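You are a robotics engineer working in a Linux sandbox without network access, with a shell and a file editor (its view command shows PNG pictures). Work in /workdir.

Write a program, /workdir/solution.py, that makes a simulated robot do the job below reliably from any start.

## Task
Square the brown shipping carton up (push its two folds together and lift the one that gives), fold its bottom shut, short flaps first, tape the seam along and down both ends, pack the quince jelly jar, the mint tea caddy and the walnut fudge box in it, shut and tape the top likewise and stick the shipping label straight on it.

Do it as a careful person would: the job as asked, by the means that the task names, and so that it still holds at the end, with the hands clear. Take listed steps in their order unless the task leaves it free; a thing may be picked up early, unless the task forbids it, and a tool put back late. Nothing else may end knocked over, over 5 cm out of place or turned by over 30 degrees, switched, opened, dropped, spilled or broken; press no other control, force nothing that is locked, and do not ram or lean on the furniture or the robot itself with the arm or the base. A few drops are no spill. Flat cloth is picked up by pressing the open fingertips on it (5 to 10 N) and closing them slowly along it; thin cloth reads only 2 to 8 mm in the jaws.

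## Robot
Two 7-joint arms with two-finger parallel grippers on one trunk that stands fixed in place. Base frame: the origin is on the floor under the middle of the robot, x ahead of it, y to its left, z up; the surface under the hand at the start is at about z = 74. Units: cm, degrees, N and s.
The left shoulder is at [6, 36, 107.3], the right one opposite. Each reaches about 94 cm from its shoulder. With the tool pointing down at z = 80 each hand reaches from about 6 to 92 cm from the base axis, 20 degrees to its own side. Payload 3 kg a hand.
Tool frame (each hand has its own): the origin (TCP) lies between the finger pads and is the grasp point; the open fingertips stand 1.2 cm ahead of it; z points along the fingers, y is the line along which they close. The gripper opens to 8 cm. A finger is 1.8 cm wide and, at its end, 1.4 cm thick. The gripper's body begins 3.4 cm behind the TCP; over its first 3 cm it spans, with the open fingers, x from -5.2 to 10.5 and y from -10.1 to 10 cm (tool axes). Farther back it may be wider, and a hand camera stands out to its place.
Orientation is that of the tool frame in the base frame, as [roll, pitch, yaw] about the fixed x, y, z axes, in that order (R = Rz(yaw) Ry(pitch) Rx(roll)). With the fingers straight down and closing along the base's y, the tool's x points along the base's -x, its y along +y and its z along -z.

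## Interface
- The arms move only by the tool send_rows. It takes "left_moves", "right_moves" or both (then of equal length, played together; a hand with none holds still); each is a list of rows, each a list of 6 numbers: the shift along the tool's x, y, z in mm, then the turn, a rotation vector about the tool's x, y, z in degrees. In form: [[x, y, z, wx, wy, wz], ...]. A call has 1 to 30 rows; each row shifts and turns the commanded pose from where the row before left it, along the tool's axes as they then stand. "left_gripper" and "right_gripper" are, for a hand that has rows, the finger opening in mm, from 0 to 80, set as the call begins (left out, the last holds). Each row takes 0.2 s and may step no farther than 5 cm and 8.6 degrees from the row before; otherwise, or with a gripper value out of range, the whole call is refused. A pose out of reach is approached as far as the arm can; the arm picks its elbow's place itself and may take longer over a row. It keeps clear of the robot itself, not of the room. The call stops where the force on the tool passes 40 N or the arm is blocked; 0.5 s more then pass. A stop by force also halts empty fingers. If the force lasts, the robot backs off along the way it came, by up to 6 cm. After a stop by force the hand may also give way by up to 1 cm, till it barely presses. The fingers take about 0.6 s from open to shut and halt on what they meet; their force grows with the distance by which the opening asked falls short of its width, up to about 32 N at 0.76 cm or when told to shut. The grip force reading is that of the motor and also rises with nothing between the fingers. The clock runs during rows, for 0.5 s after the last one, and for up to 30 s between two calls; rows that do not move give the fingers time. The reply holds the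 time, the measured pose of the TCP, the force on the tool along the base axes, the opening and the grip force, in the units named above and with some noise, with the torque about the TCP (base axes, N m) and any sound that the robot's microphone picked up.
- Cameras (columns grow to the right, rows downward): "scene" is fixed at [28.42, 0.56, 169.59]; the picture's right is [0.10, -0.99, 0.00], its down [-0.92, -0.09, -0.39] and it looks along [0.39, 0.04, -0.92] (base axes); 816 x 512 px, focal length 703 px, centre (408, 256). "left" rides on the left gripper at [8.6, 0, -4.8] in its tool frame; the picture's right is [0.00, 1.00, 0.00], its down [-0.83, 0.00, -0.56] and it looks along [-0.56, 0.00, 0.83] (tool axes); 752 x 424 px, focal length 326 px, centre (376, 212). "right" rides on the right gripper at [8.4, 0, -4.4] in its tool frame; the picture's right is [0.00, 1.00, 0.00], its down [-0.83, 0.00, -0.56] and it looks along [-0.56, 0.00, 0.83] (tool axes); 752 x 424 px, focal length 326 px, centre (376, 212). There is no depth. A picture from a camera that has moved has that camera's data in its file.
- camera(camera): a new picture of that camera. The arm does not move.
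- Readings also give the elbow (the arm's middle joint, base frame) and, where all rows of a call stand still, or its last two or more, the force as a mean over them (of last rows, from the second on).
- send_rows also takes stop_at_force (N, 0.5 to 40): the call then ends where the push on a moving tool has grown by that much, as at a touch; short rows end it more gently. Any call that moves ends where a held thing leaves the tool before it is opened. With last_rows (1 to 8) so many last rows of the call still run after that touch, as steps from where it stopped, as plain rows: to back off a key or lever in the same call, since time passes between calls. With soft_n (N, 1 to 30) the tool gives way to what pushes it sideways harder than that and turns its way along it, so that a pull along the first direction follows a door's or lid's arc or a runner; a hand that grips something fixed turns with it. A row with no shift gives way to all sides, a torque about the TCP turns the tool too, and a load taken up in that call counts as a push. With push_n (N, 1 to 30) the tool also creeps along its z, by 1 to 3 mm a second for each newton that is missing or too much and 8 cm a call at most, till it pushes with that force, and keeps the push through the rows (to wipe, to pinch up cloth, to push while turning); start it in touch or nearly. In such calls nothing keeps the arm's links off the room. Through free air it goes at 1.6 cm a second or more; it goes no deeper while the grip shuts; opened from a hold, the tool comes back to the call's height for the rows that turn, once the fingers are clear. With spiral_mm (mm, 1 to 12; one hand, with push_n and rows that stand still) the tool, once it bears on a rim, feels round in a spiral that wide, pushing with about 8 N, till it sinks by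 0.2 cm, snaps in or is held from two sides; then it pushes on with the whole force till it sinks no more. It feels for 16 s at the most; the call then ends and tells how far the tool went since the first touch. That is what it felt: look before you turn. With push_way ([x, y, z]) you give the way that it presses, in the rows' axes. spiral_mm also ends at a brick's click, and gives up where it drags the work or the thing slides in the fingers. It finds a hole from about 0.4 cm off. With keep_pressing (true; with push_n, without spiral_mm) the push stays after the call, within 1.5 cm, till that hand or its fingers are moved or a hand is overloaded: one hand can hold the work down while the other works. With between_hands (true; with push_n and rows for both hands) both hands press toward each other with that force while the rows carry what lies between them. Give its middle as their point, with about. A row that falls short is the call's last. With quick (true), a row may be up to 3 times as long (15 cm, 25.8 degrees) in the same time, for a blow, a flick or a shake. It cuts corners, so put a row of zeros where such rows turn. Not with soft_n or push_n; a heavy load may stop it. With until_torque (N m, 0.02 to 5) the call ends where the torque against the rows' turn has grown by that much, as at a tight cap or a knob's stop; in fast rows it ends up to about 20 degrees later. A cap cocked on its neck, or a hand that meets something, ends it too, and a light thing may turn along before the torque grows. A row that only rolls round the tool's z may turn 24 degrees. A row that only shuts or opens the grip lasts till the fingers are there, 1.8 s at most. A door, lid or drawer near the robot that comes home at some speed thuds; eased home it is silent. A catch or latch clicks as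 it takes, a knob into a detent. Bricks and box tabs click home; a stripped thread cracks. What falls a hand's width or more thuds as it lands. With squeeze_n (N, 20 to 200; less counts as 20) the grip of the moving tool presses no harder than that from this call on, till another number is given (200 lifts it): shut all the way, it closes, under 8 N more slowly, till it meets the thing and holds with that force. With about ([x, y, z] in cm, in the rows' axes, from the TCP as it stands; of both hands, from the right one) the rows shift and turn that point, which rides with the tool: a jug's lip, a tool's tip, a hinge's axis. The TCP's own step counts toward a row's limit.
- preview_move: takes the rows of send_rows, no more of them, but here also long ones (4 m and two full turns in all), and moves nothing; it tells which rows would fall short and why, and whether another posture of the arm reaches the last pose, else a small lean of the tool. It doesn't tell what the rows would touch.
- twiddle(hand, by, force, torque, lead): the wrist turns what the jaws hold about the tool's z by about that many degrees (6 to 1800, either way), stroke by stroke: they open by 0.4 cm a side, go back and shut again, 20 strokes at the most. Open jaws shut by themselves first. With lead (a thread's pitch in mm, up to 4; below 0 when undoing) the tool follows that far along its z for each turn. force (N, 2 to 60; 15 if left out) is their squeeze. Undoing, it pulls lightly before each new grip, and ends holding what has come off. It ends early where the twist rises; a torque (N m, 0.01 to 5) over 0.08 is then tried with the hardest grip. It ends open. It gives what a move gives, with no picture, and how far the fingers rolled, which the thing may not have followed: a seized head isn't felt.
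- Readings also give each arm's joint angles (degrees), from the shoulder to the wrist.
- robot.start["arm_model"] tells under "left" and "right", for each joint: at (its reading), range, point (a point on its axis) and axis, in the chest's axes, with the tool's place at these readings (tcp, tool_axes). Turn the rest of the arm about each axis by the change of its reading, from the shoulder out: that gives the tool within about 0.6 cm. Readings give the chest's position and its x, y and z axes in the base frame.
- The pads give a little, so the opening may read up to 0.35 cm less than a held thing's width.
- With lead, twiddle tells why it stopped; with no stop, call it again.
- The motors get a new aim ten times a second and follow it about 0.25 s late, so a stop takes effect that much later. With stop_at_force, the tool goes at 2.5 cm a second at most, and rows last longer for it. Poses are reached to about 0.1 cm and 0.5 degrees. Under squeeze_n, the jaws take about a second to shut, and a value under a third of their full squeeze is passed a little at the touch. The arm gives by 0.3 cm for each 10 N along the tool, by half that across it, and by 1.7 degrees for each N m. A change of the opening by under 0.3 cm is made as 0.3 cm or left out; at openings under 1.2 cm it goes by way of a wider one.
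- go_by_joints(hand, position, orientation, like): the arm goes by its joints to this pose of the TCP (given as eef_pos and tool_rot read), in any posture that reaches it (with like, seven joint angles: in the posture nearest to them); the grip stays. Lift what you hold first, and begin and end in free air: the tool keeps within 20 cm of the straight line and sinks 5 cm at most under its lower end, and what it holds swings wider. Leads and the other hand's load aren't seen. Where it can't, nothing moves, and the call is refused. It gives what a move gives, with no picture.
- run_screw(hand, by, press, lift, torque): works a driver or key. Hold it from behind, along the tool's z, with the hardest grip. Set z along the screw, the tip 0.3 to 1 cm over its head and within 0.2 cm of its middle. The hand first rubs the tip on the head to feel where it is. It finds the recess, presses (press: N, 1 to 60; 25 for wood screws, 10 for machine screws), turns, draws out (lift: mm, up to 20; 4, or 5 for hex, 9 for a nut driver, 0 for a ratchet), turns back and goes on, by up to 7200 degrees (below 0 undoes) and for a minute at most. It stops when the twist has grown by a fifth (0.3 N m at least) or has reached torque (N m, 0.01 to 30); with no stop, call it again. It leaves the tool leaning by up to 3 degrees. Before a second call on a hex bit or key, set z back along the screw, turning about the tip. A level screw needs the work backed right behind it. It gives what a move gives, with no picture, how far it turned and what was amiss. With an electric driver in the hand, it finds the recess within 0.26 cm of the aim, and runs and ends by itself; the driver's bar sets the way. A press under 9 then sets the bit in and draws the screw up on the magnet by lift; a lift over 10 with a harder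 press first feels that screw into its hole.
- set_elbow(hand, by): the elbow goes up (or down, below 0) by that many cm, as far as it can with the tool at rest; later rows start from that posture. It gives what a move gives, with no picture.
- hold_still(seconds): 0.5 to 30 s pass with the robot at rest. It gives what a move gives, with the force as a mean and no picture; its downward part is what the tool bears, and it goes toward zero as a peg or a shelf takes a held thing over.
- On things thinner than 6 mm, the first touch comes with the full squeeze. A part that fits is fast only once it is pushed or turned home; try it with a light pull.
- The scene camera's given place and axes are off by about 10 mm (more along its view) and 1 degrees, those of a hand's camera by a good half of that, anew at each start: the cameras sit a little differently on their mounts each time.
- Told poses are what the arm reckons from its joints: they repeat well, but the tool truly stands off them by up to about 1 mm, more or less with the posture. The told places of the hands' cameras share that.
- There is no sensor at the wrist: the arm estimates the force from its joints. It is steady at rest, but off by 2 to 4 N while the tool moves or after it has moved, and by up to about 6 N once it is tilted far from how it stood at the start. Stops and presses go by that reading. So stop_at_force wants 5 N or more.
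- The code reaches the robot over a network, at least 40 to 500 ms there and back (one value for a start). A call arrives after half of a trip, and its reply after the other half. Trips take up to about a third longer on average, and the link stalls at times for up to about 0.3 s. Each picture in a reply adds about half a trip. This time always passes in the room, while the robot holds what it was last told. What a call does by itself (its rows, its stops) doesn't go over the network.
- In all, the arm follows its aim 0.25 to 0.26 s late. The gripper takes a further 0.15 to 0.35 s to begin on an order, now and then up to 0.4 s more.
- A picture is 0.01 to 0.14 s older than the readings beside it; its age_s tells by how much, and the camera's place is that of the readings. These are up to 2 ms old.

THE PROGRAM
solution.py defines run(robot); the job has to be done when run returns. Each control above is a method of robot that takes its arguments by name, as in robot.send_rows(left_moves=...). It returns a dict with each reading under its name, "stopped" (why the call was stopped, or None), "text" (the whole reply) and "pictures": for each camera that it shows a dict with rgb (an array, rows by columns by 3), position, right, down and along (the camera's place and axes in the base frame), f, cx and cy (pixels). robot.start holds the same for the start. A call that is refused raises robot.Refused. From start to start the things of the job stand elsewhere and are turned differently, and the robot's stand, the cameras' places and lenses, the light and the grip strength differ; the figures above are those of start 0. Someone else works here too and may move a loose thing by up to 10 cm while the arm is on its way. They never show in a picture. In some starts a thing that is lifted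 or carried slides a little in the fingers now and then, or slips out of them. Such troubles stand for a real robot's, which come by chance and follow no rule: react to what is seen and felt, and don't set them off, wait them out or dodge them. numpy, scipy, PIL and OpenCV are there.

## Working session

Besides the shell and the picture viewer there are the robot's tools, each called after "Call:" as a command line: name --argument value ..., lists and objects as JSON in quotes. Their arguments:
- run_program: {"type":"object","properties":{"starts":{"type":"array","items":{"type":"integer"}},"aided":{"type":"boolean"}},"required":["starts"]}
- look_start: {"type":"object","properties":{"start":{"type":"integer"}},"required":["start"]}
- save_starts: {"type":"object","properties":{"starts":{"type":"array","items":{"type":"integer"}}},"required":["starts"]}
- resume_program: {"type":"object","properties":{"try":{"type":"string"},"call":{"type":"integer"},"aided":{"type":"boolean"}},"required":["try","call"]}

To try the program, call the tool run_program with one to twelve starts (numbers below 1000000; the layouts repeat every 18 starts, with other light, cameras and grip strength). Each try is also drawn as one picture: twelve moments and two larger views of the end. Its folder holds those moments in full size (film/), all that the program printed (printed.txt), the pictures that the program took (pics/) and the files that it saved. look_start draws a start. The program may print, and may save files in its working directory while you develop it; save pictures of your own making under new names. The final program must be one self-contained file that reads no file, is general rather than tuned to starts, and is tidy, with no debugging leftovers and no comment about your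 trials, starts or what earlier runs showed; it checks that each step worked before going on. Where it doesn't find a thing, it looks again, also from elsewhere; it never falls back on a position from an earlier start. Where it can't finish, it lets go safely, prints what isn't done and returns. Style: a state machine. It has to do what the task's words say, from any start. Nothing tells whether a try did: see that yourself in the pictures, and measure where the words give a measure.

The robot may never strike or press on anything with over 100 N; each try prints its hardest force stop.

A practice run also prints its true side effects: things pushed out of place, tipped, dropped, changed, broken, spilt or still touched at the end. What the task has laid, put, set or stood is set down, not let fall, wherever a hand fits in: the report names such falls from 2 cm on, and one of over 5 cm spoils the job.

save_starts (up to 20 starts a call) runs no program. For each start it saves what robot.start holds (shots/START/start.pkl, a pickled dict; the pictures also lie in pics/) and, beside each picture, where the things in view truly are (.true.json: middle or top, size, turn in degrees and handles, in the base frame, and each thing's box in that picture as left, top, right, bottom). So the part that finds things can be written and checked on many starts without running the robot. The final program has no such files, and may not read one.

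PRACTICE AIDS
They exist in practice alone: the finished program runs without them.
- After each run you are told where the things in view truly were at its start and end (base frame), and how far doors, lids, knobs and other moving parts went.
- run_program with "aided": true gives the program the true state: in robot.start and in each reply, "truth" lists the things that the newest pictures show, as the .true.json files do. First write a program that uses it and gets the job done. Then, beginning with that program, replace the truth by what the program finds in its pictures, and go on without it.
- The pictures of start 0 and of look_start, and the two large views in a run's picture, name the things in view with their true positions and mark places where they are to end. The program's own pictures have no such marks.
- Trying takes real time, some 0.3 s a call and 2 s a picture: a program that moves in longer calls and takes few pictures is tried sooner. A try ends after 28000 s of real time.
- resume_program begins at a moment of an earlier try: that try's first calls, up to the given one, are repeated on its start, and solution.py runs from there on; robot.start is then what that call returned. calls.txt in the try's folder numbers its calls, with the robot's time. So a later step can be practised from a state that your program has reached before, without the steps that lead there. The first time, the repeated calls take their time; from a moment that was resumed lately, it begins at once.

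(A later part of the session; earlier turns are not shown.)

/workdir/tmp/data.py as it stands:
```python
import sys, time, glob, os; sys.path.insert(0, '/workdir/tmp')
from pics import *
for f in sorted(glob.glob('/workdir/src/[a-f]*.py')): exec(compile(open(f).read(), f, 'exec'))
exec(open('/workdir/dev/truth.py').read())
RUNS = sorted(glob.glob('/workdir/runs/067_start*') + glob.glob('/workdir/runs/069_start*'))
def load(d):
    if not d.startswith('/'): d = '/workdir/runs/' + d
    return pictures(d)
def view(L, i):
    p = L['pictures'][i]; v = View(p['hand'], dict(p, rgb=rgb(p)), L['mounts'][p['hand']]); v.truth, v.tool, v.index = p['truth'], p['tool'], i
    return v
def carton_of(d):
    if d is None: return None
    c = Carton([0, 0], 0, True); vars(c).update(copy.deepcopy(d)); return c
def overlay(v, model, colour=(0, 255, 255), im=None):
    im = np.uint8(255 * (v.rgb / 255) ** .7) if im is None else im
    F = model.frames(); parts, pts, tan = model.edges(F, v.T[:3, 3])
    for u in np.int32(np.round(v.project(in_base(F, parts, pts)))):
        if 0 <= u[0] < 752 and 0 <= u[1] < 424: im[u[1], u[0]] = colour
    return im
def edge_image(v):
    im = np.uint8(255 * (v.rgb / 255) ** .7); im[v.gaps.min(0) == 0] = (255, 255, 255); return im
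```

Call:
resume_program --try "107_start91" --call 310 --aided true

```text
start 91: the program ran to its end; ended at 1465 s after 341 calls; force stops 4, the hardest at 49 N; side effects: none; picture: runs/113_start91/film.png
truly, at the start (base frame, cm): brown shipping carton middle [69.2, 1.5, 74.2], turned -90.0 degrees; quince jelly jar middle [58.8, 23.1, 78.7], turned -93.0 degrees; brown shipping carton inside top [64.7, 1.5, 81.8], turned -90.0 degrees; mint tea caddy middle [68.3, 22.7, 78.9], turned -93.0 degrees; walnut fudge box middle [77.8, 22.2, 77.2], turned -93.0 degrees; shipping label middle [79.1, -33.8, 82.7], turned -95.0 degrees; brown shipping carton back bottom flap middle [60.3, -13.5, 75.1], turned to 0.0 degrees (shut 90.0, open 0.0); brown shipping carton back wall middle [69.2, -13.5, 75.1], turned to 178.0 degrees (shut 90.0, open 0.0); gift board middle [68.3, 22.7, 74.6], turned -93.0 degrees; brown shipping carton left bottom flap middle [60.7, 5.0, 74.8], turned to 0.0 degrees (shut 90.0, open 0.0); brown shipping carton front bottom flap middle [60.3, 1.5, 74.2], turned to 0.0 degrees (shut 90.0, open 0.0); brown shipping carton back top flap middle [78.1, -13.5, 75.1], turned to 0.0 degrees (shut 90.0, open 0.0); mailing board middle [71.5, -40.3, 74.6], turned -95.0 degrees; red tape gun middle [69.6, -45.3, 78.1], turned -5.0 degrees; brown shipping carton left wall middle [69.2, 5.0, 74.8], turned to 2.0 degrees (shut 90.0, open 0.0); label feeder middle [81.7, -34.0, 78.9], turned -95.0 degrees
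truly, at the end (base frame, cm): brown shipping carton middle [64.1, 1.6, 79.2], turned -7.0 degrees; quince jelly jar middle [64.0, -2.0, 77.9], turned -97.0 degrees; brown shipping carton inside top [63.2, -6.0, 74.8], turned -7.0 degrees; mint tea caddy middle [80.4, 53.8, 76.5], turned -93.0 degrees; walnut fudge box middle [77.8, 22.2, 77.2], turned -93.0 degrees; shipping label middle [79.1, -33.8, 82.7], turned -95.0 degrees; brown shipping carton back top flap middle [62.5, -17.3, 85.4], turned to -72.8 degrees (shut 90.0, open 0.0); brown shipping carton left top flap middle [52.5, -4.7, 87.7], turned to 1.2 degrees (shut 90.0, open 0.0); brown shipping carton back wall middle [63.0, -13.7, 79.2], turned to 92.6 degrees (shut 90.0, open 0.0); brown shipping carton front top flap middle [64.5, 4.8, 86.3], turned to -57.7 degrees (shut 90.0, open 0.0); red tape gun middle [69.4, -45.1, 78.1], turned -5.0 degrees; brown shipping carton right top flap middle [74.7, -7.4, 87.7], turned to 0.1 degrees (shut 90.0, open 0.0); gift board middle [68.3, 22.7, 74.6], turned -93.0 degrees; mailing board middle [71.5, -40.3, 74.6], turned -95.0 degrees; brown shipping carton left wall middle [52.5, -4.7, 79.2], turned to 87.4 degrees (shut 90.0, open 0.0)
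truly, parts that move: brown shipping carton back bottom flap turns from 90 (shut) to 0 (open) degrees: 0 at the start, 0 to 90.1 on the way, 90.1 at the end; brown shipping carton back wall turns from 90 (shut) to 0 (open) degrees: 178 at the start, 92.6 to 178 on the way, 92.6 at the end; brown shipping carton left bottom flap turns from 90 (shut) to 0 (open) degrees: 0 at the start, 0 to 89.9 on the way, 89.9 at the end; brown shipping carton front bottom flap turns from 90 (shut) to 0 (open) degrees: 0 at the start, 0 to 90.2 on the way, 90.2 at the end; brown shipping carton back top flap turns from 90 (shut) to 0 (open) degrees: 0 at the start, -72.8 to 0 on the way, -72.8 at the end; brown shipping carton left wall turns from 90 (shut) to 0 (open) degrees: 2 at the start, 2 to 87.4 on the way, 87.4 at the end; brown shipping carton front top flap turns from 90 (shut) to 0 (open) degrees: -57.7 at the start, -57.7 to -57.7 on the way, -57.7 at the end; brown shipping carton left top flap turns from 90 (shut) to 0 (open) degrees: 1.2 at the start, 1.2 to 1.2 on the way, 1.2 at the end
0 (-108) | w4.90 -0.02,-0.00,-0.46 | w4.90 -0.03,-0.02,-0.43
off 1.8 dz -0.6 yaw 0 (-109) | stopped in row 12 (left hand): the force on the tool passed 
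off 1.8 dz 0.0 yaw -25 (-109) | w5.10 -2.53,0.25,0.72 | w5.10 -2.57,0.19,0.73
off -2.0 dz 0.0 yaw 0 (-130) | w4.88 2.13,-0.06,-0.20 | stopped in row 30 (left hand): the held thing left the tool;
off 2.4 dz 0.0 yaw 0 (-134) | w5.05 -2.23,-0.03,0.66 | stopped in row 12 (left hand): the held thing left the tool;
off 1.8 dz 0.0 yaw 0 (-119) | w5.03 -1.72,0.02,0.50 | w5.00 -0.92,-0.05,1.26
off 1.0 dz 0.0 yaw 0 (-126) | w4.88 -0.83,-0.04,0.36 | stopped in row 5 (left hand): the force on the tool passed i
off 0.0 dz 0.0 yaw 0 (0) | stopped in row 14 (left hand): the force on the tool passed 
off 1.8 dz -0.6 yaw 0 (0) | stopped in row 3 (left hand): the force on the tool passed i
off 1.8 dz 0.0 yaw -25 (0) | stopped in row 2 (left hand): the arm was blocked; the comma
! recover #407 stopped in row 2 (left hand): the arm was blocked; the commanded pose is now the measured 
! recover #410 stopped in row 2 (left hand): the arm was blocked; the commanded pose is now the measured 
? fudge pick_toppled_gift #436 Thi None sh0.32 col0.00  TRUE 77.8,22.2 y177.0 t0
! pick_toppled_gift #441 the fingers missed the caddy
! seek_gift #468 the caddy is not where it can be seen
? caddy pick_toppled_gift #497 Top 80.1,53.2,72.8 y174.8 sh0.77 col0.86  TRUE 80.4,53.8 y177.0 t89
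? fudge pick_toppled_gift #498 Thi None sh0.12 col0.00  TRUE 77.8,22.2 y177.0 t0
! pick_toppled_gift #498 the hand has no room at the fallen gift
? caddy pick_toppled_gift #526 Top 80.2,53.2,72.8 y169.6 sh0.70 col0.76  TRUE 80.4,53.8 y177.0 t89
? fudge pick_toppled_gift #527 Thi None sh0.08 col0.00  TRUE 77.8,22.2 y177.0 t0
! pick_toppled_gift #527 the hand has no room at the fallen gift
? caddy pick_toppled_gift #556 Top 80.2,53.2,72.8 y-10.4 sh0.77 col0.70  TRUE 80.4,53.8 y177.0 t89
? fudge pick_toppled_gift #557 Thi None sh0.20 col0.00  TRUE 77.8,22.2 y177.0 t0
! pick_toppled_gift #557 the hand has no room at the fallen gift
? caddy pick_toppled_gift #585 Top 80.2,53.2,72.8 y170.2 sh0.75 col0.78  TRUE 80.4,53.8 y177.0 t89
? fudge pick_toppled_gift #588 Thi None sh0.08 col0.00  TRUE 77.8,22.2 y177.0 t0
! pick_toppled_gift #588 the hand has no room at the fallen gift
! seek_gift #615 the caddy is not where it can be seen
Not done: packing the gifts, shutting the top, taping the top, sticking the label on. Last trouble: the caddy is not where it can be seen.
```

```bash
cd /workdir && head -16 runs/113_start91/printed.txt | cut -c1-150; grep -E 'STOP' runs/113_start91/trace.txt | grep -E 'limit|left the tool' | cut -c1-170 | head
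```

```text
[5.2, 5.2, 7.5] 165.0
off 2.4 dz 0.0 yaw 0 (-105) | w5.05 -2.38,-0.14,0.67 | w5.05 -2.44,-0.16,0.63
off 1.8 dz 0.0 yaw 0 (-105) | w5.10 -1.65,-0.07,0.48 | stopped in row 15 (left hand): the held thing left the tool;
off 1.0 dz 0.0 yaw 0 (-108) | w4.90 -1.00,-0.08,-0.22 | w4.90 -1.07,0.02,-0.30
off 0.0 dz 0.0 yaw 0 (-108) | w4.90 -0.02,-0.00,-0.46 | w4.90 -0.03,-0.02,-0.43
off 1.8 dz -0.6 yaw 0 (-109) | stopped in row 12 (left hand): the force on the tool passed 
off 1.8 dz 0.0 yaw -25 (-109) | w5.10 -2.53,0.25,0.72 | w5.10 -2.57,0.19,0.73
off -2.0 dz 0.0 yaw 0 (-130) | w4.88 2.13,-0.06,-0.20 | stopped in row 30 (left hand): the held thing left the tool;
off 2.4 dz 0.0 yaw 0 (-134) | w5.05 -2.23,-0.03,0.66 | stopped in row 12 (left hand): the held thing left the tool;
off 1.8 dz 0.0 yaw 0 (-119) | w5.03 -1.72,0.02,0.50 | w5.00 -0.92,-0.05,1.26
off 1.0 dz 0.0 yaw 0 (-126) | w4.88 -0.83,-0.04,0.36 | stopped in row 5 (left hand): the force on the tool passed i
off 0.0 dz 0.0 yaw 0 (0) | stopped in row 14 (left hand): the force on the tool passed 
off 1.8 dz -0.6 yaw 0 (0) | stopped in row 3 (left hand): the force on the tool passed i
off 1.8 dz 0.0 yaw -25 (0) | stopped in row 2 (left hand): the arm was blocked; the comma
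! recover #407 stopped in row 2 (left hand): the arm was blocked; the commanded pose is now the measured 
! recover #410 stopped in row 2 (left hand): the arm was blocked; the commanded pose is now the measured 
 #327 836s set_gift_down:1928  L 73.4,35.9,80.2 F-1,-1,10 w2.30/3 q6,42,-5,99,-14,36,89 e34 STOP stopped in row 15 (left hand): the held thing left the tool; the commande
 #350 908s set_gift_down:1926  L 72.5,36.7,76.0 F0,-1,2 w8.00/0 q5,46,-5,100,-15,32,86 e34 STOP stopped in row 12 (left hand): the force on the tool passed its limit at 4
 #367 966s set_gift_down:1928  L 76.0,40.1,80.3 F2,-0,-1 w3.10/0 q-2,44,-1,96,-16,32,61 e37 STOP stopped in row 30 (left hand): the held thing left the tool; the commande
 #374 984s set_gift_down:1928  L 69.1,44.1,79.6 F2,-3,-0 w3.52/0 q-6,37,-2,113,-18,22,56 e39 STOP stopped in row 12 (left hand): the held thing left the tool; the command
 #390 1030s set_gift_down:1928  L 71.1,51.3,78.8 F1,-2,0 w4.88/19 q-10,42,-3,105,-14,25,55 e41 STOP stopped in row 5 (left hand): the force on the tool passed its limit a
 #394 1040s set_gift_down:1926  L 73.6,50.1,84.2 F0,-0,1 w7.97/0 q23,56,-43,83,25,62,118 e30 STOP stopped in row 14 (left hand): the force on the tool passed its limit at
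 #398 1048s set_gift_down:1926  L 74.3,49.6,91.2 F1,-4,2 w7.97/0 q31,58,-58,80,35,72,119 e27 STOP stopped in row 3 (left hand): the force on the tool passed its limit at 
```

```bash
cd /workdir; ls; wc -l src/*; diff -r tmp/src_104 src; cat build.py
```

```text
build.py
dev
pics
runs
shots
solution.py
src
start0
tmp
trace.txt
  112 src/a_geometry.py
  132 src/b_views.py
  245 src/c_models.py
  189 src/d_finding.py
  139 src/e_arms.py
  194 src/f_poses.py
  743 src/g_job.py
 1754 total
diff -r tmp/src_104/g_job.py src/g_job.py
385c385
<         if self.gun_place is None or apart(grip, self.gun_place)[0] > 2.5:
---
>         if self.gun_place is None:
488c488,489
<         self.held, self.things['gun'] = None, place @ np.linalg.inv(GUN_GRIP)
---
>         self.held = self.gun_place = None
>         self.things['gun'] = place @ np.linalg.inv(GUN_GRIP)
594c595,597
<         others = {other: place for other, place in self.things.items() if other not in self.packed + [name]}
---
>         views = [self.snap('left')]
>         seen = {other: find_thing(other, views, self.things[other]) for other in GIFTS if other not in self.packed + [name]}
>         others = {other: place for other, place in {**self.things, **dict.fromkeys(GIFTS), **seen}.items() if place is not None}
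"""python3 build.py final|aided|shadow [extra files] [--resume RUN CALL] [--until STATE[:END]]"""
import sys, glob, re, pickle
mode = sys.argv[1]; args = sys.argv[2:]
s = ''.join(open(f).read() for f in sorted(glob.glob('/workdir/src/*.py')))
if mode != 'final':
    names = sorted(set(re.findall(r"'([a-z_]+)'", s)) - {'due', 'end'} & set(re.findall(r'    def (\w+)\(self\):', s)) | {'survey', 'recover'})
    s += '\nSTATES_DEV = %r\n' % names + open('/workdir/dev/truth.py').read() + open('/workdir/dev/trace.py').read() + open(f'/workdir/dev/{mode}.py').read()
    for a in args:
        if a.endswith('.py'): s += open(a).read()
    if '--until' in args:
        st, _, end = args[args.index('--until') + 1].partition(':')
        s += f"\n_u = Job.{st}\nJob.{st} = lambda self: None if {end!r} in ('', self.end) else _u(self)\n"
    if '--resume' in args:
        run, call = args[args.index('--resume') + 1:][:2]
        name, state = pickle.load(open(f'/workdir/runs/{run}/log.pkl', 'rb'))['saves'][int(call)]
        if 'wall' not in state['things']:
            G = {}; exec(open('/workdir/tmp/data.py').read(), G); L = G['load'](run)
            state['things']['wall'] = G['find_edge']([G['view'](L, i) for i in range(8)], [78, 85, 74.], -G['Y'])
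        s += f"""
_state = pickle.loads({pickle.dumps(state, 2)!r})
def _resume(self):
    self.arms.wait(.5); self.arms.settle(); vars(self).update(_state); NCALL[0] += {call}
    c = self.carton; self.carton = Carton([0, 0], 0, True); vars(self.carton).update(c)
    return {name!r}
Job.survey = _resume
_Arms = Arms.__init__
def _ai(self, robot):
    self.robot, self.sounds = robot, []; self.reading = robot.hold_still(seconds=.5); self.settle()
Arms.__init__ = _ai
"""
open('/workdir/solution.py', 'w').write(s)
print(mode, len(s.split('\n')), 'lines')
```

```bash
cd /workdir; cat src/f_poses.py
```

```text
# ---------------------------------------------------------------- where the hands go

TIP = 1.2
SIDEWAYS = axes(-Z, -Y)
FOLD, FOLD_OPENING, FOLD_OFFSET = 19.4, 14, -2.4   # the TCP's y at the touch, the opening, the TCP's x
ROLLER = np.array([-17., -3.3, .2])
PROD = 8.                                          # from the grip to where a sagging gun is pushed back
GUN_GRIP = pose([-3.1, -1.7, 4.2], DOWN)
GUN_CARRY = pose([62, -20, 117], axes(Y, Z))
GUN_JOINTS = [0, 10, -5, 115, 88, 95, 50]
LABEL_JOINTS = [-5, 25, 15, 123, -150, 30, 60]
RIGHTING_JOINTS = [0, 10, -8, 125, 150, 40, 20]
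LOW = TABLE + 18                                   # the TCP's height at which the wrist passes under the fittings on the wall

# Eye, target and heading of the left camera's first views; the right one takes their mirror images.
SURVEY = np.array([[44, 26, 122, 74, 12, 74, -10], [58, 42, 118, 76, 8, 74, -70],
                   [42, 20, 110, 90, 14, 78, 25], [58, 24, 118, 68, 18, 74, -25]], float)
LOOKS = np.array([[-13, 23, 33], [-20, 17, 31], [-4, 24, 30]], float)

# For each gift: the tool's roll and yaw in the carton, the grip in the gift's frame, the gift's width, the openings to
# close to in turn until it is held, and the TCP's way down. The fudge box would be dented by fingers told to shut.
Berth = collections.namedtuple('Berth', 'roll yaw grip width openings way')
BERTHS = {
    'jar': Berth(12, -90, [0, 0, 6.1], 5.4, [0], [[0, 4.15, 16], [0, 4.15, 6.3]]),
    'caddy': Berth(0, 0, [0, 0, 6.8], 5.2, [0], [[4.4, 1.2, 18.5], [4.4, 1.2, 12], [5.7, 1.5, 11], [5.7, 1.5, 7.4]]),
    'fudge': Berth(5, -90, [0, 1.5, 3.9], 4.6, [42, 39, 36, 33], [[-.6, -1.7, 16], [-.6, -1.7, 5.4]]),
}


def sweep(first, last):
    return np.linspace(first, last, 1 + math.ceil(abs(last - first) / 10))


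def rising_fold_pose(F, y, angle):
    """Left fingertips on the fold that rises, from its place y in the flat carton's frame F."""
    press = np.interp(angle, (5, 10, 24, 45, 52, 62, 72, 87), (1.3, .8, -.4, -1.2, -1.2, -1.75, -1.8, -2.9))
    sink = np.interp(angle, (2, 26, 52, 62, 87), (0, .8, .8, .2, -.2))
    return F @ pose([FOLD_OFFSET, y - press - 22.3 * (1 - cos(angle)) + drift(angle), .62 + 22.3 * sin(angle) - sink], SIDEWAYS)


def resting_fold_pose(F, y, angle):
    """Right fingertips behind the fold that stays down, leaning away as the wall rises."""
    lean = np.interp(angle, (52, 62, 72), (0, 14, 22))
    return F @ placed(turn(X, lean) @ SIDEWAYS, [-.9, 0, TIP], [FOLD_OFFSET, y + 2.1 + drift(angle), .2 + lean / 24])


def drift(angle):
    """How far the carton is slid to the left while it opens, to leave room for bending it past square."""
    return np.interp(angle, (62, 72, 80, 87), (0, 2, 6, 11))


def beside_fold(F, side, gap, z=TIP + .2):
    return F @ pose([FOLD_OFFSET, side * (FOLD + gap), z], SIDEWAYS)


def fold_room(F, things):
    """Clearance of the left and of the right hand at the folds of a flat carton whose frame is F."""
    hand = hand_points(FOLD_OPENING / 10)
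    ways = [beside_fold(F, 1, 0)], [beside_fold(F, -1, 0)] + [resting_fold_pose(F, -FOLD, angle) for angle in (62, 66)]
    return np.array([clearance(np.vstack([apply(T, hand) for T in way]), things) for way in ways])


def best_slide(F, things, edge):
    """The shift of the flat carton that leaves the hands most room at its folds, and that room."""
    outline = apply(F, lattice((-12.7, 12.7), (-18.6, 18.6), (.5, .5)))
    options = [(fold_room(F, things).min(), np.zeros(3))]
    for x in np.arange(edge + 3 - F[0, 3], 3, 1.5):
        slide = np.array([x, 0, 0])
        for _ in range(5):
            left, right = np.minimum(fold_room(shifted(F, slide), things), 1.8)
            slide[1] += (left - right) / 2
        if min(clearance(outline + share * slide, things) for share in (.25, .5, .75, 1)) > -.2:
            options.append((fold_room(shifted(F, slide), things).min(), slide))
    room, slide = max(options, key=lambda option: min(option[0], 1.8) * (1 - .015 * np.linalg.norm(option[1])))
    return slide, min(room, 1.8)


def beside_flap(reach, hinge, angle, radius, off):
    """Distance from the carton's middle and height of a point beside a flap, outside it if off > 0."""
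    return reach - radius * sin(angle) + off * cos(angle), hinge + radius * cos(angle) + off * sin(angle)


def short_flap_pose(C, side, angle, y=0):
    """One open finger against the outside of a short flap."""
    radius = np.interp(angle, (0, 25, 45, 65, 85, 110, 135), (6, 5.5, 4.8, 4.2, 3.6, 3.3, 3.2))
    x, z = beside_flap(LENGTH + .15, SHORT_HINGE, angle, radius, .2)
    edge = np.interp(angle, (65, 85), (5.4, 4))
    return C @ placed(turn(Y, 20 * side) @ axes(-Z, Y), [0, -side * edge, TIP], [side * x, y, z])


def at_long_flap(C, side, lean, tool_point, x, y, z):
    return C @ placed(turn(X, -lean * side) @ axes(-Z, side * Y), tool_point, [x, side * y, z])


def long_flap_pose(C, side, angle, x=0, lean=33):
    """Both fingertips against the outside of a long flap."""
    radius = np.interp(angle, (0, 25, 45, 65, 80, 95), (6, 5.7, 5.2, 4.4, 3.8, 3.4))
    edge = np.interp(angle + lean, (78, 98), (-.9, .9))
    return at_long_flap(C, side, lean, [edge, 0, TIP], x, *beside_flap(WIDTH + .15, LONG_HINGE, angle, radius, .2))


def spreading_pose(C, side, angle):
    """Both fingertips against the inside of a long flap."""
    radius = np.interp(angle, (-125, -95, -75, -25), (4.2, 4.6, 5, 5.4))
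    lean = np.interp(angle, (-95, -75, -50, -25), (0, 10, 20, 25))
    edge = np.interp(angle, (-95, -75), (-.9, .9))
    return at_long_flap(C, side, lean, [edge, 0, TIP], 0, *beside_flap(WIDTH + .15, LONG_HINGE, angle, radius, -.2))


def raising_pose(C, side, angle, gap=0):
    """The sides of the fingers against the edge of a long flap that leans outward."""
    y, z = beside_flap(WIDTH + .15, LONG_HINGE, angle, FLAP, 0)
    return at_long_flap(C, side, np.interp(angle, (-70, -58, -45, -30), (30, 20, 5, 0)), [-.9, 0, -.4], 0, y + gap, z)


def clamp_pose(C, side, half):
    """Fingertips flat on a long wall, near the end next to the robot."""
    up = turn(Y, -30) @ Z
    return C @ placed(axes(-side * cos(8) * Y - sin(8) * up, up), [.7, 0, TIP], [-7, side * half, 1.5])


def seam_hold_pose(C, x, z, lean):
    """A fingertip on either side of the seam."""
    return C @ placed(turn(Y, -lean) @ DOWN, [.9, 0, TIP], [x, 0, z])


def gun_pose(C, sag, x, z, lean):
    """The gun's roller in the plane of the seam, its handle leaning toward the robot."""
    return C @ placed(turn(Y, -lean) @ axes(Y, Z), ROLLER - ROLLER[0] * sin(sag) * Z, [x, 0, z])


def prod_pose(depth):
    """The left fingertips facing the side of the carried gun, this far ahead of the right hand's TCP."""
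    return placed(axes(-cos(20) * Y - sin(20) * Z, Z), TIP * Z, apply(GUN_CARRY, [-PROD, 1, depth]))


def gift_tool(name):
    berth = BERTHS[name]
    return turn(X, berth.roll) @ turn(Z, berth.yaw) @ DOWN


def rolled_joints(T):
    """The left arm's easy posture with the wrist rolled to the yaw of this pose."""
    return [*EASY_JOINTS['left'][:6], wrap(yaw_of(T) - 150) - 45]


def toppled_grip(yaw, lean):
    """A grip on a toppled gift: by its sides near the lid at a yaw of 0, near the foot at 180, and by its ends in between."""
    return pose(AXIS + 1.8 * round(cos(yaw)) * X, turn(Z, yaw) @ turn(Y, lean) @ axes(-Z, X))


def toppled_approach(T, carton, things, edge):
    """The yaw and lean of a grip that the hand has room for at a toppled gift, and the least slide of the carton that this takes."""
    hand = np.vstack([hand_points(8), WRIST + lattice((-5, 5), (-5, 5), (0, 0))])
    floor = lattice((-11.4, 11.4), (-7.9, 7.9), (.5, .5))
    slides = sorted(map(np.array, itertools.product((0, -2.5, -5, -7.5, -10), repeat=2)), key=np.linalg.norm)
    for yaws, slide in itertools.product([(0, 25, -25, 180, 155, -155), (90, -90)], slides):
        C = level([*carton.place + slide, TABLE], carton.yaw)
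        if slide.any() and (C[0, 3] < edge + 7 or clearance(apply(C, floor), things) < .3):
            continue
        for lean, yaw in itertools.product((12, -12), yaws):
            grip = T @ toppled_grip(yaw, lean)
            way = np.vstack([apply(grip, hand) + height * Z for height in (0, 4, 8, 12)])
            if np.linalg.norm(apply(grip, WRIST)[:2] - SHOULDER) < REACH and clearance(way, {**things, 'open carton': C}) > 0:
                return yaw, lean, slide
    raise Setback('the hand has no room at the fallen gift')


def righting_pose(board, name):
    """The hand as it stands a toppled gift beside the gift board. It points well to the right of the arm, as the wrist needs."""
    x, y = board[:2, 3] + [-3, 17]
    heading = math.degrees(math.atan2(y - SHOULDER[1], x - SHOULDER[0])) - 20
    return level([x, y, TABLE], heading) @ placed(turn(Y, -90), AXIS, [7, 0, GIFTS[name] / 2]) @ toppled_grip(0, 12)


def detour(board, T):
    """A way from beside the gift board, where the hand has room to turn, to above a pose."""
    (x, y, z), middle = T[:3, 3], board[:2, 3] + [0, 11]
    height = max(z, LOW)
    return [pose(place, T[:3, :3]) for place in ([*middle, 101], [*middle, height], [x, middle[1], height], [x, y, height])]


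def packing_poses(C, name):
    """The hand's way from above the carton down to where it sets this gift."""
    berth = BERTHS[name]
    way = [C @ pose(np.subtract(point, LID * Z), gift_tool(name)) for point in berth.way]
    return [lifted(way[0], TABLE + 19.5 + berth.grip[2])] + way


def label_pose(F, x, z, pitch):
    """The hand pitched forward with one finger over the other, as it holds the label's end."""
    return F @ placed(axes([sin(pitch), 0, -cos(pitch)], -Y), [0, 0, TIP], [x, 0, z])
```

```bash
cd /workdir; sed -n 1,400p src/g_job.py
```

```text
# ---------------------------------------------------------------- the job

STEPS = ['squaring the carton', 'shutting the bottom', 'taping the bottom', 'packing the gifts', 'shutting the top',
         'taping the top', 'sticking the label on']
VISITS = 7

# Where a state is taken up after a setback, if not at its own beginning: with a thing in the hand, and without.
RESUME_HOLDING = {'take_gun': 'return_gun', 'align_gun': 'return_gun', 'tape': 'return_gun', 'pick_gift': 'put_gift',
                  'pick_toppled_gift': 'set_gift_down', 'take_label': 'stick_label'}
RESUME_EMPTY = {'square': 'check_square', 'slide_back': 'fold_long_flaps', 'tip_over': 'stand_up', 'stick_label': 'smooth_label',
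                **dict.fromkeys(('align_gun', 'tape', 'return_gun'), 'check_tape'),
                **dict.fromkeys(('pick_gift', 'put_gift', 'pick_toppled_gift', 'set_gift_down'), 'seek_gift')}


class Job:
    """The state machine. A state looks, acts on what is still to do, and names the state to follow."""

    def __init__(self, robot):
        self.arms = Arms(robot)
        self.mounts = both(lambda side: np.eye(4))
        self.things, self.views = {}, []
        self.carton = self.edge = self.site = self.heading = None
        self.held = self.gun_place = self.gift_place = None
        self.packed, self.done = [], set()
        self.visit, self.sag, self.ends_taped, self.held_by_lid = 0, 0., False, False

    @property
    def end(self):
        return 'top' if 'taping the bottom' in self.done else 'bottom'

    @property
    def due(self):
        """The gift to be packed next."""
        return next((name for name in GIFTS if name not in self.packed), None)

    # ------------------------------------------------------------ looking

    def off_wall(self, T):
        """A pose of the hand, moved in as far as the fittings on the wall require."""
        if self.things.get('wall') is None:
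            return T
        return shifted(T, -Y * max(0, local(self.things['wall'], apply(T, [0 * Z, WRIST]))[:, 1].max() + 15))

    def look(self, **poses):
        twisted = [hand for hand in poses if self.arms.twisted(hand)]
        if twisted:
            self.arms.park(*twisted)
        with contextlib.suppress(OutOfReach):
            self.arms.move(**{hand: self.off_wall(T) for hand, T in poses.items()}, spin=7, rest=1, grip=80)
        self.arms.aim.update({hand: self.arms.at(hand) for hand in poses})
        return [self.snap(hand) for hand in poses]

    def snap(self, hand):
        return View(hand, self.arms.picture(hand), self.mounts[hand])

    def see_carton(self, *hands):
        """Brings the carton's model up to date, from other places too if one look does not do."""
        centre, self.views = self.carton.T[:3, 3], []
        for offset in LOOKS:
            eyes = both(lambda side: np.maximum(centre + offset * [1, side, 1], [0, -99, 113]))
            self.views += self.look(**{hand: sight(eyes[hand], centre) for hand in hands or HANDS})
            found = find_carton(self.views, self.carton)
            if found:
                break
        else:
            found = find_lost_carton(self.views, self.carton)
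        if not found:
            raise Setback('the carton is not where it can be seen')
        self.carton = found
        return found

    def look_round(self, hand, T):
        """Yields views of a place from one side after another."""
        for offset in LOOKS:
            yield from self.look(**{hand: sight(T[:3, 3] + offset * [1, .4 * HANDS[hand], 1.2], T[:3, 3])})

    def locate(self, name, T):
        """Notes where a thing is, at the height of what it rests on: a board, the mat or a flap."""
        on_board = clearance([lifted(T, TABLE)[:3, 3]], {board: self.things[board] for board in BOARDS}) < 0
        self.things[name] = T if T[2, 3] > TABLE + 5 else lifted(T, TABLE if on_board or name == 'label' else TABLE - BOARD)
        return self.things[name]

    def see_thing(self, name, hand, hover, kind=Thing):
        """Finds a thing from the pose that hover gives for it, and follows it if it has been moved."""
        for attempt in range(4):
            guess = self.things[name]
            views = self.look(**{hand: hover(guess)})
            found = find_thing(name, views, guess, kind=kind)
            for view in self.look_round(hand, guess) if found is None else ():
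                views.append(view)
                found = find_thing(name, views, guess, 6 + 6 * len(views), 90, kind=kind)
                if found is not None:
                    break
            if found is None:
                break
            found = self.locate(name, found)
            if np.max(np.divide(apart(found, guess), (1, 8))) < 1:
                if len(views) > 1:
                    self.look(**{hand: hover(found)})
                return found
        raise Setback(f'the {name} is not where it can be seen')

    def survey(self):
        self.arms.park(*HANDS)
        views = []
        for eye, target, (heading,) in (np.split(view, (3, 6)) for view in SURVEY):
            eye = eye + self.visit * np.array([1.5, -1, -1])
            views += self.look(**both(lambda side: sight(eye * [1, side, 1], target * [1, side, 1], heading * side)))
        self.mounts, matches = calibrate(views)
        if matches < 150:
            raise Setback('the pictures show too little to calibrate the cameras')
        for view in views:
            view.T = view.told @ self.mounts[view.hand]
        edge, self.carton, self.things = find_all(views)
        missing = [name for name, found in {'table': edge, 'carton': self.carton, **self.things}.items() if found is None]
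        if missing:
            raise Setback('not seen: ' + ', '.join(missing))
        self.edge = edge[0, 3]
        self.site = np.array([max(59.5, self.edge + 12.5), self.carton.place[1]])
        self.heading = np.interp(self.site[0], (62, 68), (0, -20))
        return 'lay_out'

    # ------------------------------------------------------------ squaring and turning the carton

    def lay_out(self):
        """Slides the flat carton to where the hands have room at its folds."""
        carton = self.see_carton()
        if carton.skew > 45:
            return 'stand_up'
        F = level([*carton.place, TABLE], carton.yaw)
        slide, room = best_slide(F, self.things, self.edge)
        if room - fold_room(F, self.things).min() < max(.15, room / 6) * (1 + self.visit / 2):
            return 'square'
        arms, hand = self.arms, 'left' if carton.place[1] > 0 else 'right'
        press = F @ pose([0, -1, 3.6], DOWN)
        arms.park(other_hand(hand))
        arms.move(**{hand: shifted(press, 12 * Z)})
        arms.move(**{hand: press}, step=2)
        if not arms.nudge(hand, -2.4 * Z, step=.4, stop_at_force=6):
            raise Setback('the fingers did not meet the flat carton')
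        arms.nudge(hand, -.6 * Z)
        arms.nudge(hand, slide + .4 * unit(slide), step=.7)
        arms.nudge(hand, 16 * Z, step=3)
        self.carton.place += slide[:2]
        return 'lay_out'

    def square(self):
        """Pushes the folds together, lifts the one that gives and bends the walls past square, so that they stay."""
        arms, F = self.arms, level([*self.carton.place, TABLE], self.carton.yaw)
        gaps = dict(zip(HANDS.values(), np.clip(fold_room(F, self.things) / 2, .3, .7)))
        arms.move(**both(lambda side: beside_fold(F, side, gaps[side], 17)), grip=FOLD_OPENING)
        arms.move(**both(lambda side: beside_fold(F, side, gaps[side], 4)), step=1.5)
        if arms.move(**both(lambda side: beside_fold(F, side, gaps[side])), step=.4, stop_at_force=12):
            raise Setback('a finger came down on something')
        if not arms.move(**both(lambda side: beside_fold(F, side, -2.1)), step=.2, stop_at_force=6):
            raise Setback('the fingers did not meet the folds')
        high, low = (local(F, arms.aim[hand][:3, 3])[1] for hand in HANDS)
        for angles, step in (((2, 3, 5, 7, 10), .25), ((16, 24, 35, 45, 52), .6), ((57, 62, 67, 72, 76, 80, 83, 87), .5)):
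            arms.move(left=[rising_fold_pose(F, high, a) for a in angles],
                      right=[resting_fold_pose(F, low, a) for a in angles], step=step, spin=3)
        inward = X * max(0, max(59.5, self.edge + 6) - F[0, 3])
        arms.move(**{hand: shifted(arms.aim[hand], inward) for hand in HANDS}, step=.7)
        F = shifted(F, inward)
        arms.nudge('right', F[:3, :3] @ [0, -3, 2], step=1)
        arms.nudge('right', F[:3, :3] @ [0, -2, 26], step=3)
        arms.park('right')
        arms.move(left=[rising_fold_pose(F, high, a) for a in sweep(87, 135)], step=.7)
        arms.wait(11)
        arms.move(left=[shifted(rising_fold_pose(F, high, a), [0, .2, .3]) for a in sweep(125, 87)], step=.8)
        arms.nudge('left', F[:3, :3] @ [0, 2, 1], step=.5)
        arms.nudge('left', F[:3, :3] @ [0, 3, 9], step=2)
        self.carton = self.carton.changed(place=apply(F, [0, low + 11.5 + drift(87), 0])[:2], skew=90.)
        return 'check_square'

    def check_square(self):
        skew = self.see_carton().skew
        if skew < 45:
            return 'lay_out'
        if abs(skew - 90) > 14:
            raise Setback('the walls do not stay square')
        return 'stand_up'

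    def stand_up(self):
        """Pinches a long flap of the lying carton and swings the end that faces the robot to the top."""
        carton = self.carton if self.visit == 0 and self.end == 'bottom' else self.see_carton()
        if not carton.lying:
            return 'fold_short_flaps' if self.end == 'bottom' else 'tip_over' if carton.taped[0] else 'spread_flaps'
        arms, goal = self.arms, carton.changed(place=self.site.copy(), yaw=90 + self.heading, lying=False)
        grip = pose([8.4, WIDTH + .15, 11.5], turn(Y, 45) @ DOWN)
        back = carton.T @ grip @ pose(-9 * Z)
        arms.park('right')
        arms.move(left=[lifted(back, 110), back], spin=6, grip=55)
        arms.move(left=carton.T @ grip, step=1)
        self.pinch('left')
        way = [carton.grounded(blend(carton.T, goal.T, max(0, k - 2) / 22), min(2.5, .5 + k / 2)) for k in range(25)]
        self.carton = goal
        arms.move(left=[T @ grip for T in way])
        arms.move(left=goal.T @ grip, step=.3)
        arms.grip('left', 30)
        arms.move(left=goal.T @ grip @ pose(-7 * Z), step=1.5)
        arms.move(left=lifted(arms.aim['left'], 112))
        self.done.add('squaring the carton')
        return 'fold_short_flaps' if self.end == 'bottom' else 'spread_flaps'

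    def pinch(self, hand):
        if not .1 < self.arms.grip(hand, 0, squeeze_n=200) < 1:
            raise Setback('the fingers missed the flap')

    def stands_at(self, yaw, leeway=1):
        off, turned = np.linalg.norm(self.carton.place - self.site), abs(wrap(self.carton.yaw - self.heading - yaw, 180))
        return not self.carton.lying and off < 2.5 * leeway and turned < 8 * leeway

    def swing(self, yaw):
        """Drags the carton to the work site by a long flap, turned to this yaw."""
        goal = self.carton.changed(place=self.site.copy(), yaw=self.heading + yaw)
        yaws = [90 + wrap(carton.yaw - 90) for carton in (self.carton, goal)]
        hand = 'left' if np.mean(yaws) - self.heading < 100 else 'right'
        self.drag(hand, pose([0, WIDTH + .15, LONG_HINGE + 6], turn(Z, 180 * (min(yaws) > 81)) @ DOWN), goal)

    def shove(self, place):
        """Drags the open carton to a place by its near short flap."""
        goal = self.carton.changed(place=place.copy(), yaw=self.heading)
        self.drag('left', pose([-LENGTH - .15, 0, SHORT_HINGE + 6], turn(Z, -90) @ DOWN), goal)

    def drag(self, hand, grip, goal):
        """Pinches a flap and slides the standing carton to the goal."""
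        self.arms.park(other_hand(hand))
        self.arms.move(**{hand: shifted(self.carton.T @ grip, 7 * Z)}, grip=55)
        self.arms.move(**{hand: self.carton.T @ grip}, step=1.5)
        self.pinch(hand)
        way = [blend(self.carton.T, goal.T, k / 12) @ grip for k in range(1, 13)]
        self.carton = goal
        self.arms.move(**{hand: way}, step=.8, spin=4)
        self.arms.grip(hand, 30)
        self.arms.nudge(hand, 9 * Z, step=2)

    def clamp(self, way):
        """Takes the carton between both hands and leads it through these poses."""
        arms = self.arms
        arms.move(**both(lambda side: shifted(clamp_pose(way[0], side, 11), 9 * Z)), spin=6, grip=50)
        arms.move(**both(lambda side: clamp_pose(way[0], side, 9.5)), step=1.5)
        arms.move(**both(lambda side: clamp_pose(way[0], side, 7.6)), step=.2)
        arms.move(**both(lambda side: [clamp_pose(T, side, 7.6) for T in way[1:-1]]))
        arms.move(**both(lambda side: clamp_pose(way[-1], side, 7.6)), step=.2)
        arms.move(**both(lambda side: clamp_pose(way[-1], side, 11)), step=.5)
        arms.move(**both(lambda side: shifted(clamp_pose(way[-1], side, 14), 12 * Z)))
        arms.park(*HANDS)

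    def slide_back(self):
        """Brings the shut carton back to the work site."""
        goal = self.carton.changed(place=self.site.copy(), yaw=self.heading)
        self.clamp([blend(self.carton.T, goal.T, k / 20) for k in range(21)])
        self.carton = goal
        return 'fold_long_flaps'

    def tip_over(self):
        """Lays the carton on an end, its open side toward the robot."""
        carton = self.carton.facing(0)
        self.carton = carton.flipped().changed(place=np.array([max(62, self.edge + 8), self.site[1]]), yaw=0, lying=True)
        C, E = carton.T, self.carton.T @ pose([0, 0, 0], turn(Y, 180))
        self.clamp([C] + [carton.grounded(blend(C, E, k / 18), min(1.2, .5 + .3 * k)) for k in range(19)] + [E])
        return 'stand_up'

    # ------------------------------------------------------------ flaps

    def bend(self, place, first, last, lift=9):
        """Comes down beside flaps at the first angles, holds them at the last so that the creases set, and leaves."""
        def path(shares):
            return {hand: [place(side, first[hand] + share * (last[hand] - first[hand])) for share in shares]
                    for hand, side in HANDS.items() if hand in first}

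        self.arms.move(**{hand: shifted(T, lift * Z) for hand, (T,) in path([0]).items()}, grip=80)
        self.arms.move(**path([0]), step=2)
        self.arms.move(**path(np.linspace(0, 1, 13)[1:]), step=.45, spin=3)
        self.arms.wait(11)
        self.arms.move(**path(np.linspace(1, .5, 6)[1:]), step=.55, spin=3)
        self.arms.move(**{hand: lifted(self.arms.aim[hand], self.carton.T[2, 3] + 19) for hand in first}, step=2)

    def fold_short_flaps(self):
        self.see_carton()
        if self.carton.lying:
            return 'stand_up'
        if self.end == 'bottom':
            self.carton = self.carton.facing(self.heading + 60)
        flaps, tall = self.carton.flaps[0], 'caddy' in self.packed
        todo = [hand for hand, angle, least in zip(HANDS, flaps[::2], (45 if tall else 84, 84)) if angle < least]
        if not todo:
            return 'fold_long_flaps'
        if not self.stands_at(90):
            self.swing(90)
            return 'fold_short_flaps'
        C, last = self.carton.T, dict(left=103 if tall else 158, right=160 if tall else 158)
        first = {hand: min(0, angle) - 20 for hand, angle in zip(HANDS, flaps[::2]) if hand in todo}
        self.bend(lambda side, angle: short_flap_pose(C, side, angle), first, last)
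        flaps[::2] = [.57 * last[hand] for hand in HANDS]
        return 'fold_short_flaps'

    def fold_long_flaps(self):
        if self.visit:
            self.see_carton()
        yaw = 180 if 'caddy' in self.packed else 0
        if min(self.carton.flaps[0, 1::2]) > 34:
            self.done.add('shutting the ' + self.end)
            self.carton = self.carton.facing(self.heading)
            return 'take_gun' if self.stands_at(0, 1.5) else 'slide_back'
        if not self.stands_at(yaw) and max(abs(self.carton.flaps[0, 1::2])) < 15:
            self.swing(yaw)
            return 'fold_long_flaps'
        carton = self.carton.facing(self.heading)
        if carton.flaps[0, 2] < 80:
            self.trap_near_flap(carton.T)
        else:
            self.bend(lambda side, angle: long_flap_pose(carton.T, side, angle), both(lambda side: -20), both(lambda side: 99), 8)
        self.carton.flaps[0, 1::2] = 57
        return 'fold_long_flaps'

    def trap_near_flap(self, C):
        """Folds the long flaps while the near short flap, which would spring up in their way, is held down."""
        arms = self.arms

        def fold(side, angle):
            return long_flap_pose(C, side, angle, x=4 * (side < 0))

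        start = dict(left=short_flap_pose(C, -1, 45, y=2.5), right=fold(-1, -20))
        arms.move(**{hand: shifted(T, 9 * Z) for hand, T in start.items()}, grip=80)
        arms.move(**start, step=1.5)
        arms.move(left=[short_flap_pose(C, -1, a, y=2.5) for a in sweep(55, 97)], step=.4)
        arms.move(right=[fold(-1, a) for a in sweep(-10, 55)], step=.4)
        arms.nudge('left', 13 * Z, step=1.5)
        arms.move(left=shifted(fold(1, -20), 8 * Z))
        arms.move(left=fold(1, -20), step=1.5)
        arms.move(left=[fold(1, a) for a in sweep(-10, 55)], step=.4)
        arms.move(**both(lambda side: [fold(side, a) for a in sweep(65, 99)]), step=.4)
        arms.wait(11)
        arms.move(**both(lambda side: [fold(side, a) for a in sweep(85, 35)]), step=.55)
        arms.move(**both(lambda side: shifted(fold(side, 35), 9 * Z)), step=2)

    def spread_flaps(self):
        """Bends the long flaps outward, to let the hand into the carton."""
        if self.see_carton().lying:
            return 'stand_up'
        self.carton = self.carton.facing(self.heading + 45)
        flaps = self.carton.flaps[0]
        if max(flaps[1::2]) < -55:
            return 'pick_gift'
        if not self.stands_at(0) and max(abs(flaps[1::2])) < 15:
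            self.swing(0)
            return 'spread_flaps'
        C = self.carton.T
        self.bend(lambda side, angle: spreading_pose(C, side, angle), both(lambda side: 20), both(lambda side: -125), 7)
        flaps[1::2] = -75
        return 'spread_flaps'

    def raise_flaps(self):
        """Brings the long flaps upright again."""
        if self.visit:
            self.see_carton()
        arms, C, flaps = self.arms, self.carton.T, self.carton.flaps[0]
        angles = {side: flaps[2 - side] for side in HANDS.values()}
        if min(angles.values()) > -12:
            return 'fold_short_flaps'
        arms.move(**both(lambda side: shifted(raising_pose(C, side, angles[side], 1.8), 7 * Z)), grip=80)
        arms.move(**both(lambda side: raising_pose(C, side, angles[side], 1.8)), step=1.5)
        arms.move(**both(lambda side: [raising_pose(C, side, a) for a in np.linspace(angles[side], -3, 8)]), step=.5, spin=3)
        arms.move(**both(lambda side: long_flap_pose(C, side, 15 + 5 * self.visit, lean=20)), step=.5, spin=3)
        arms.wait(10)
        arms.move(**both(lambda side: long_flap_pose(C, side, -20)), step=.5)
        arms.move(**both(lambda side: shifted(long_flap_pose(C, side, -20), 9 * Z)))
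        flaps[1::2] = -2
        return 'raise_flaps'

    # ------------------------------------------------------------ tape

    def take_gun(self):
        arms, self.ends_taped = self.arms, False
        arms.park('left')
        grip = self.see_thing('gun', 'right', lambda T: shifted(T @ GUN_GRIP, 16 * Z)) @ GUN_GRIP
        arms.move(right=shifted(grip, 7 * Z), step=2, grip=50)
        if arms.move(right=grip, step=.5, stop_at_force=12):
            raise Setback('the fingers came down on the gun')
        if not 1.8 < arms.grip('right', 0, squeeze_n=200) < 2.7:
            raise Setback('the fingers missed the handle')
        if self.gun_place is None:
            self.gun_place = grip @ pose(X)
        self.held = 'gun'
        arms.carry(right=[shifted(grip, z * Z) for z in (.3, 1, 14)])
        return 'align_gun'

    def align_gun(self):
        """Measures how the gun sits in the fingers. If its nose has sagged, the other hand pushes it back."""
        arms, depth = self.arms, GUN_GRIP[2, 3] - BOARD
        arms.carry(right=GUN_CARRY, rest=2)
        for pushes in range(4):
            sag = find_sag(self.snap('right'), arms.at('right'))
            if pushes == 3 or sag is not None and sag < 2.5:
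                break
            if pushes and sag is not None:
                depth -= PROD * sin(min(sag, 6))
```

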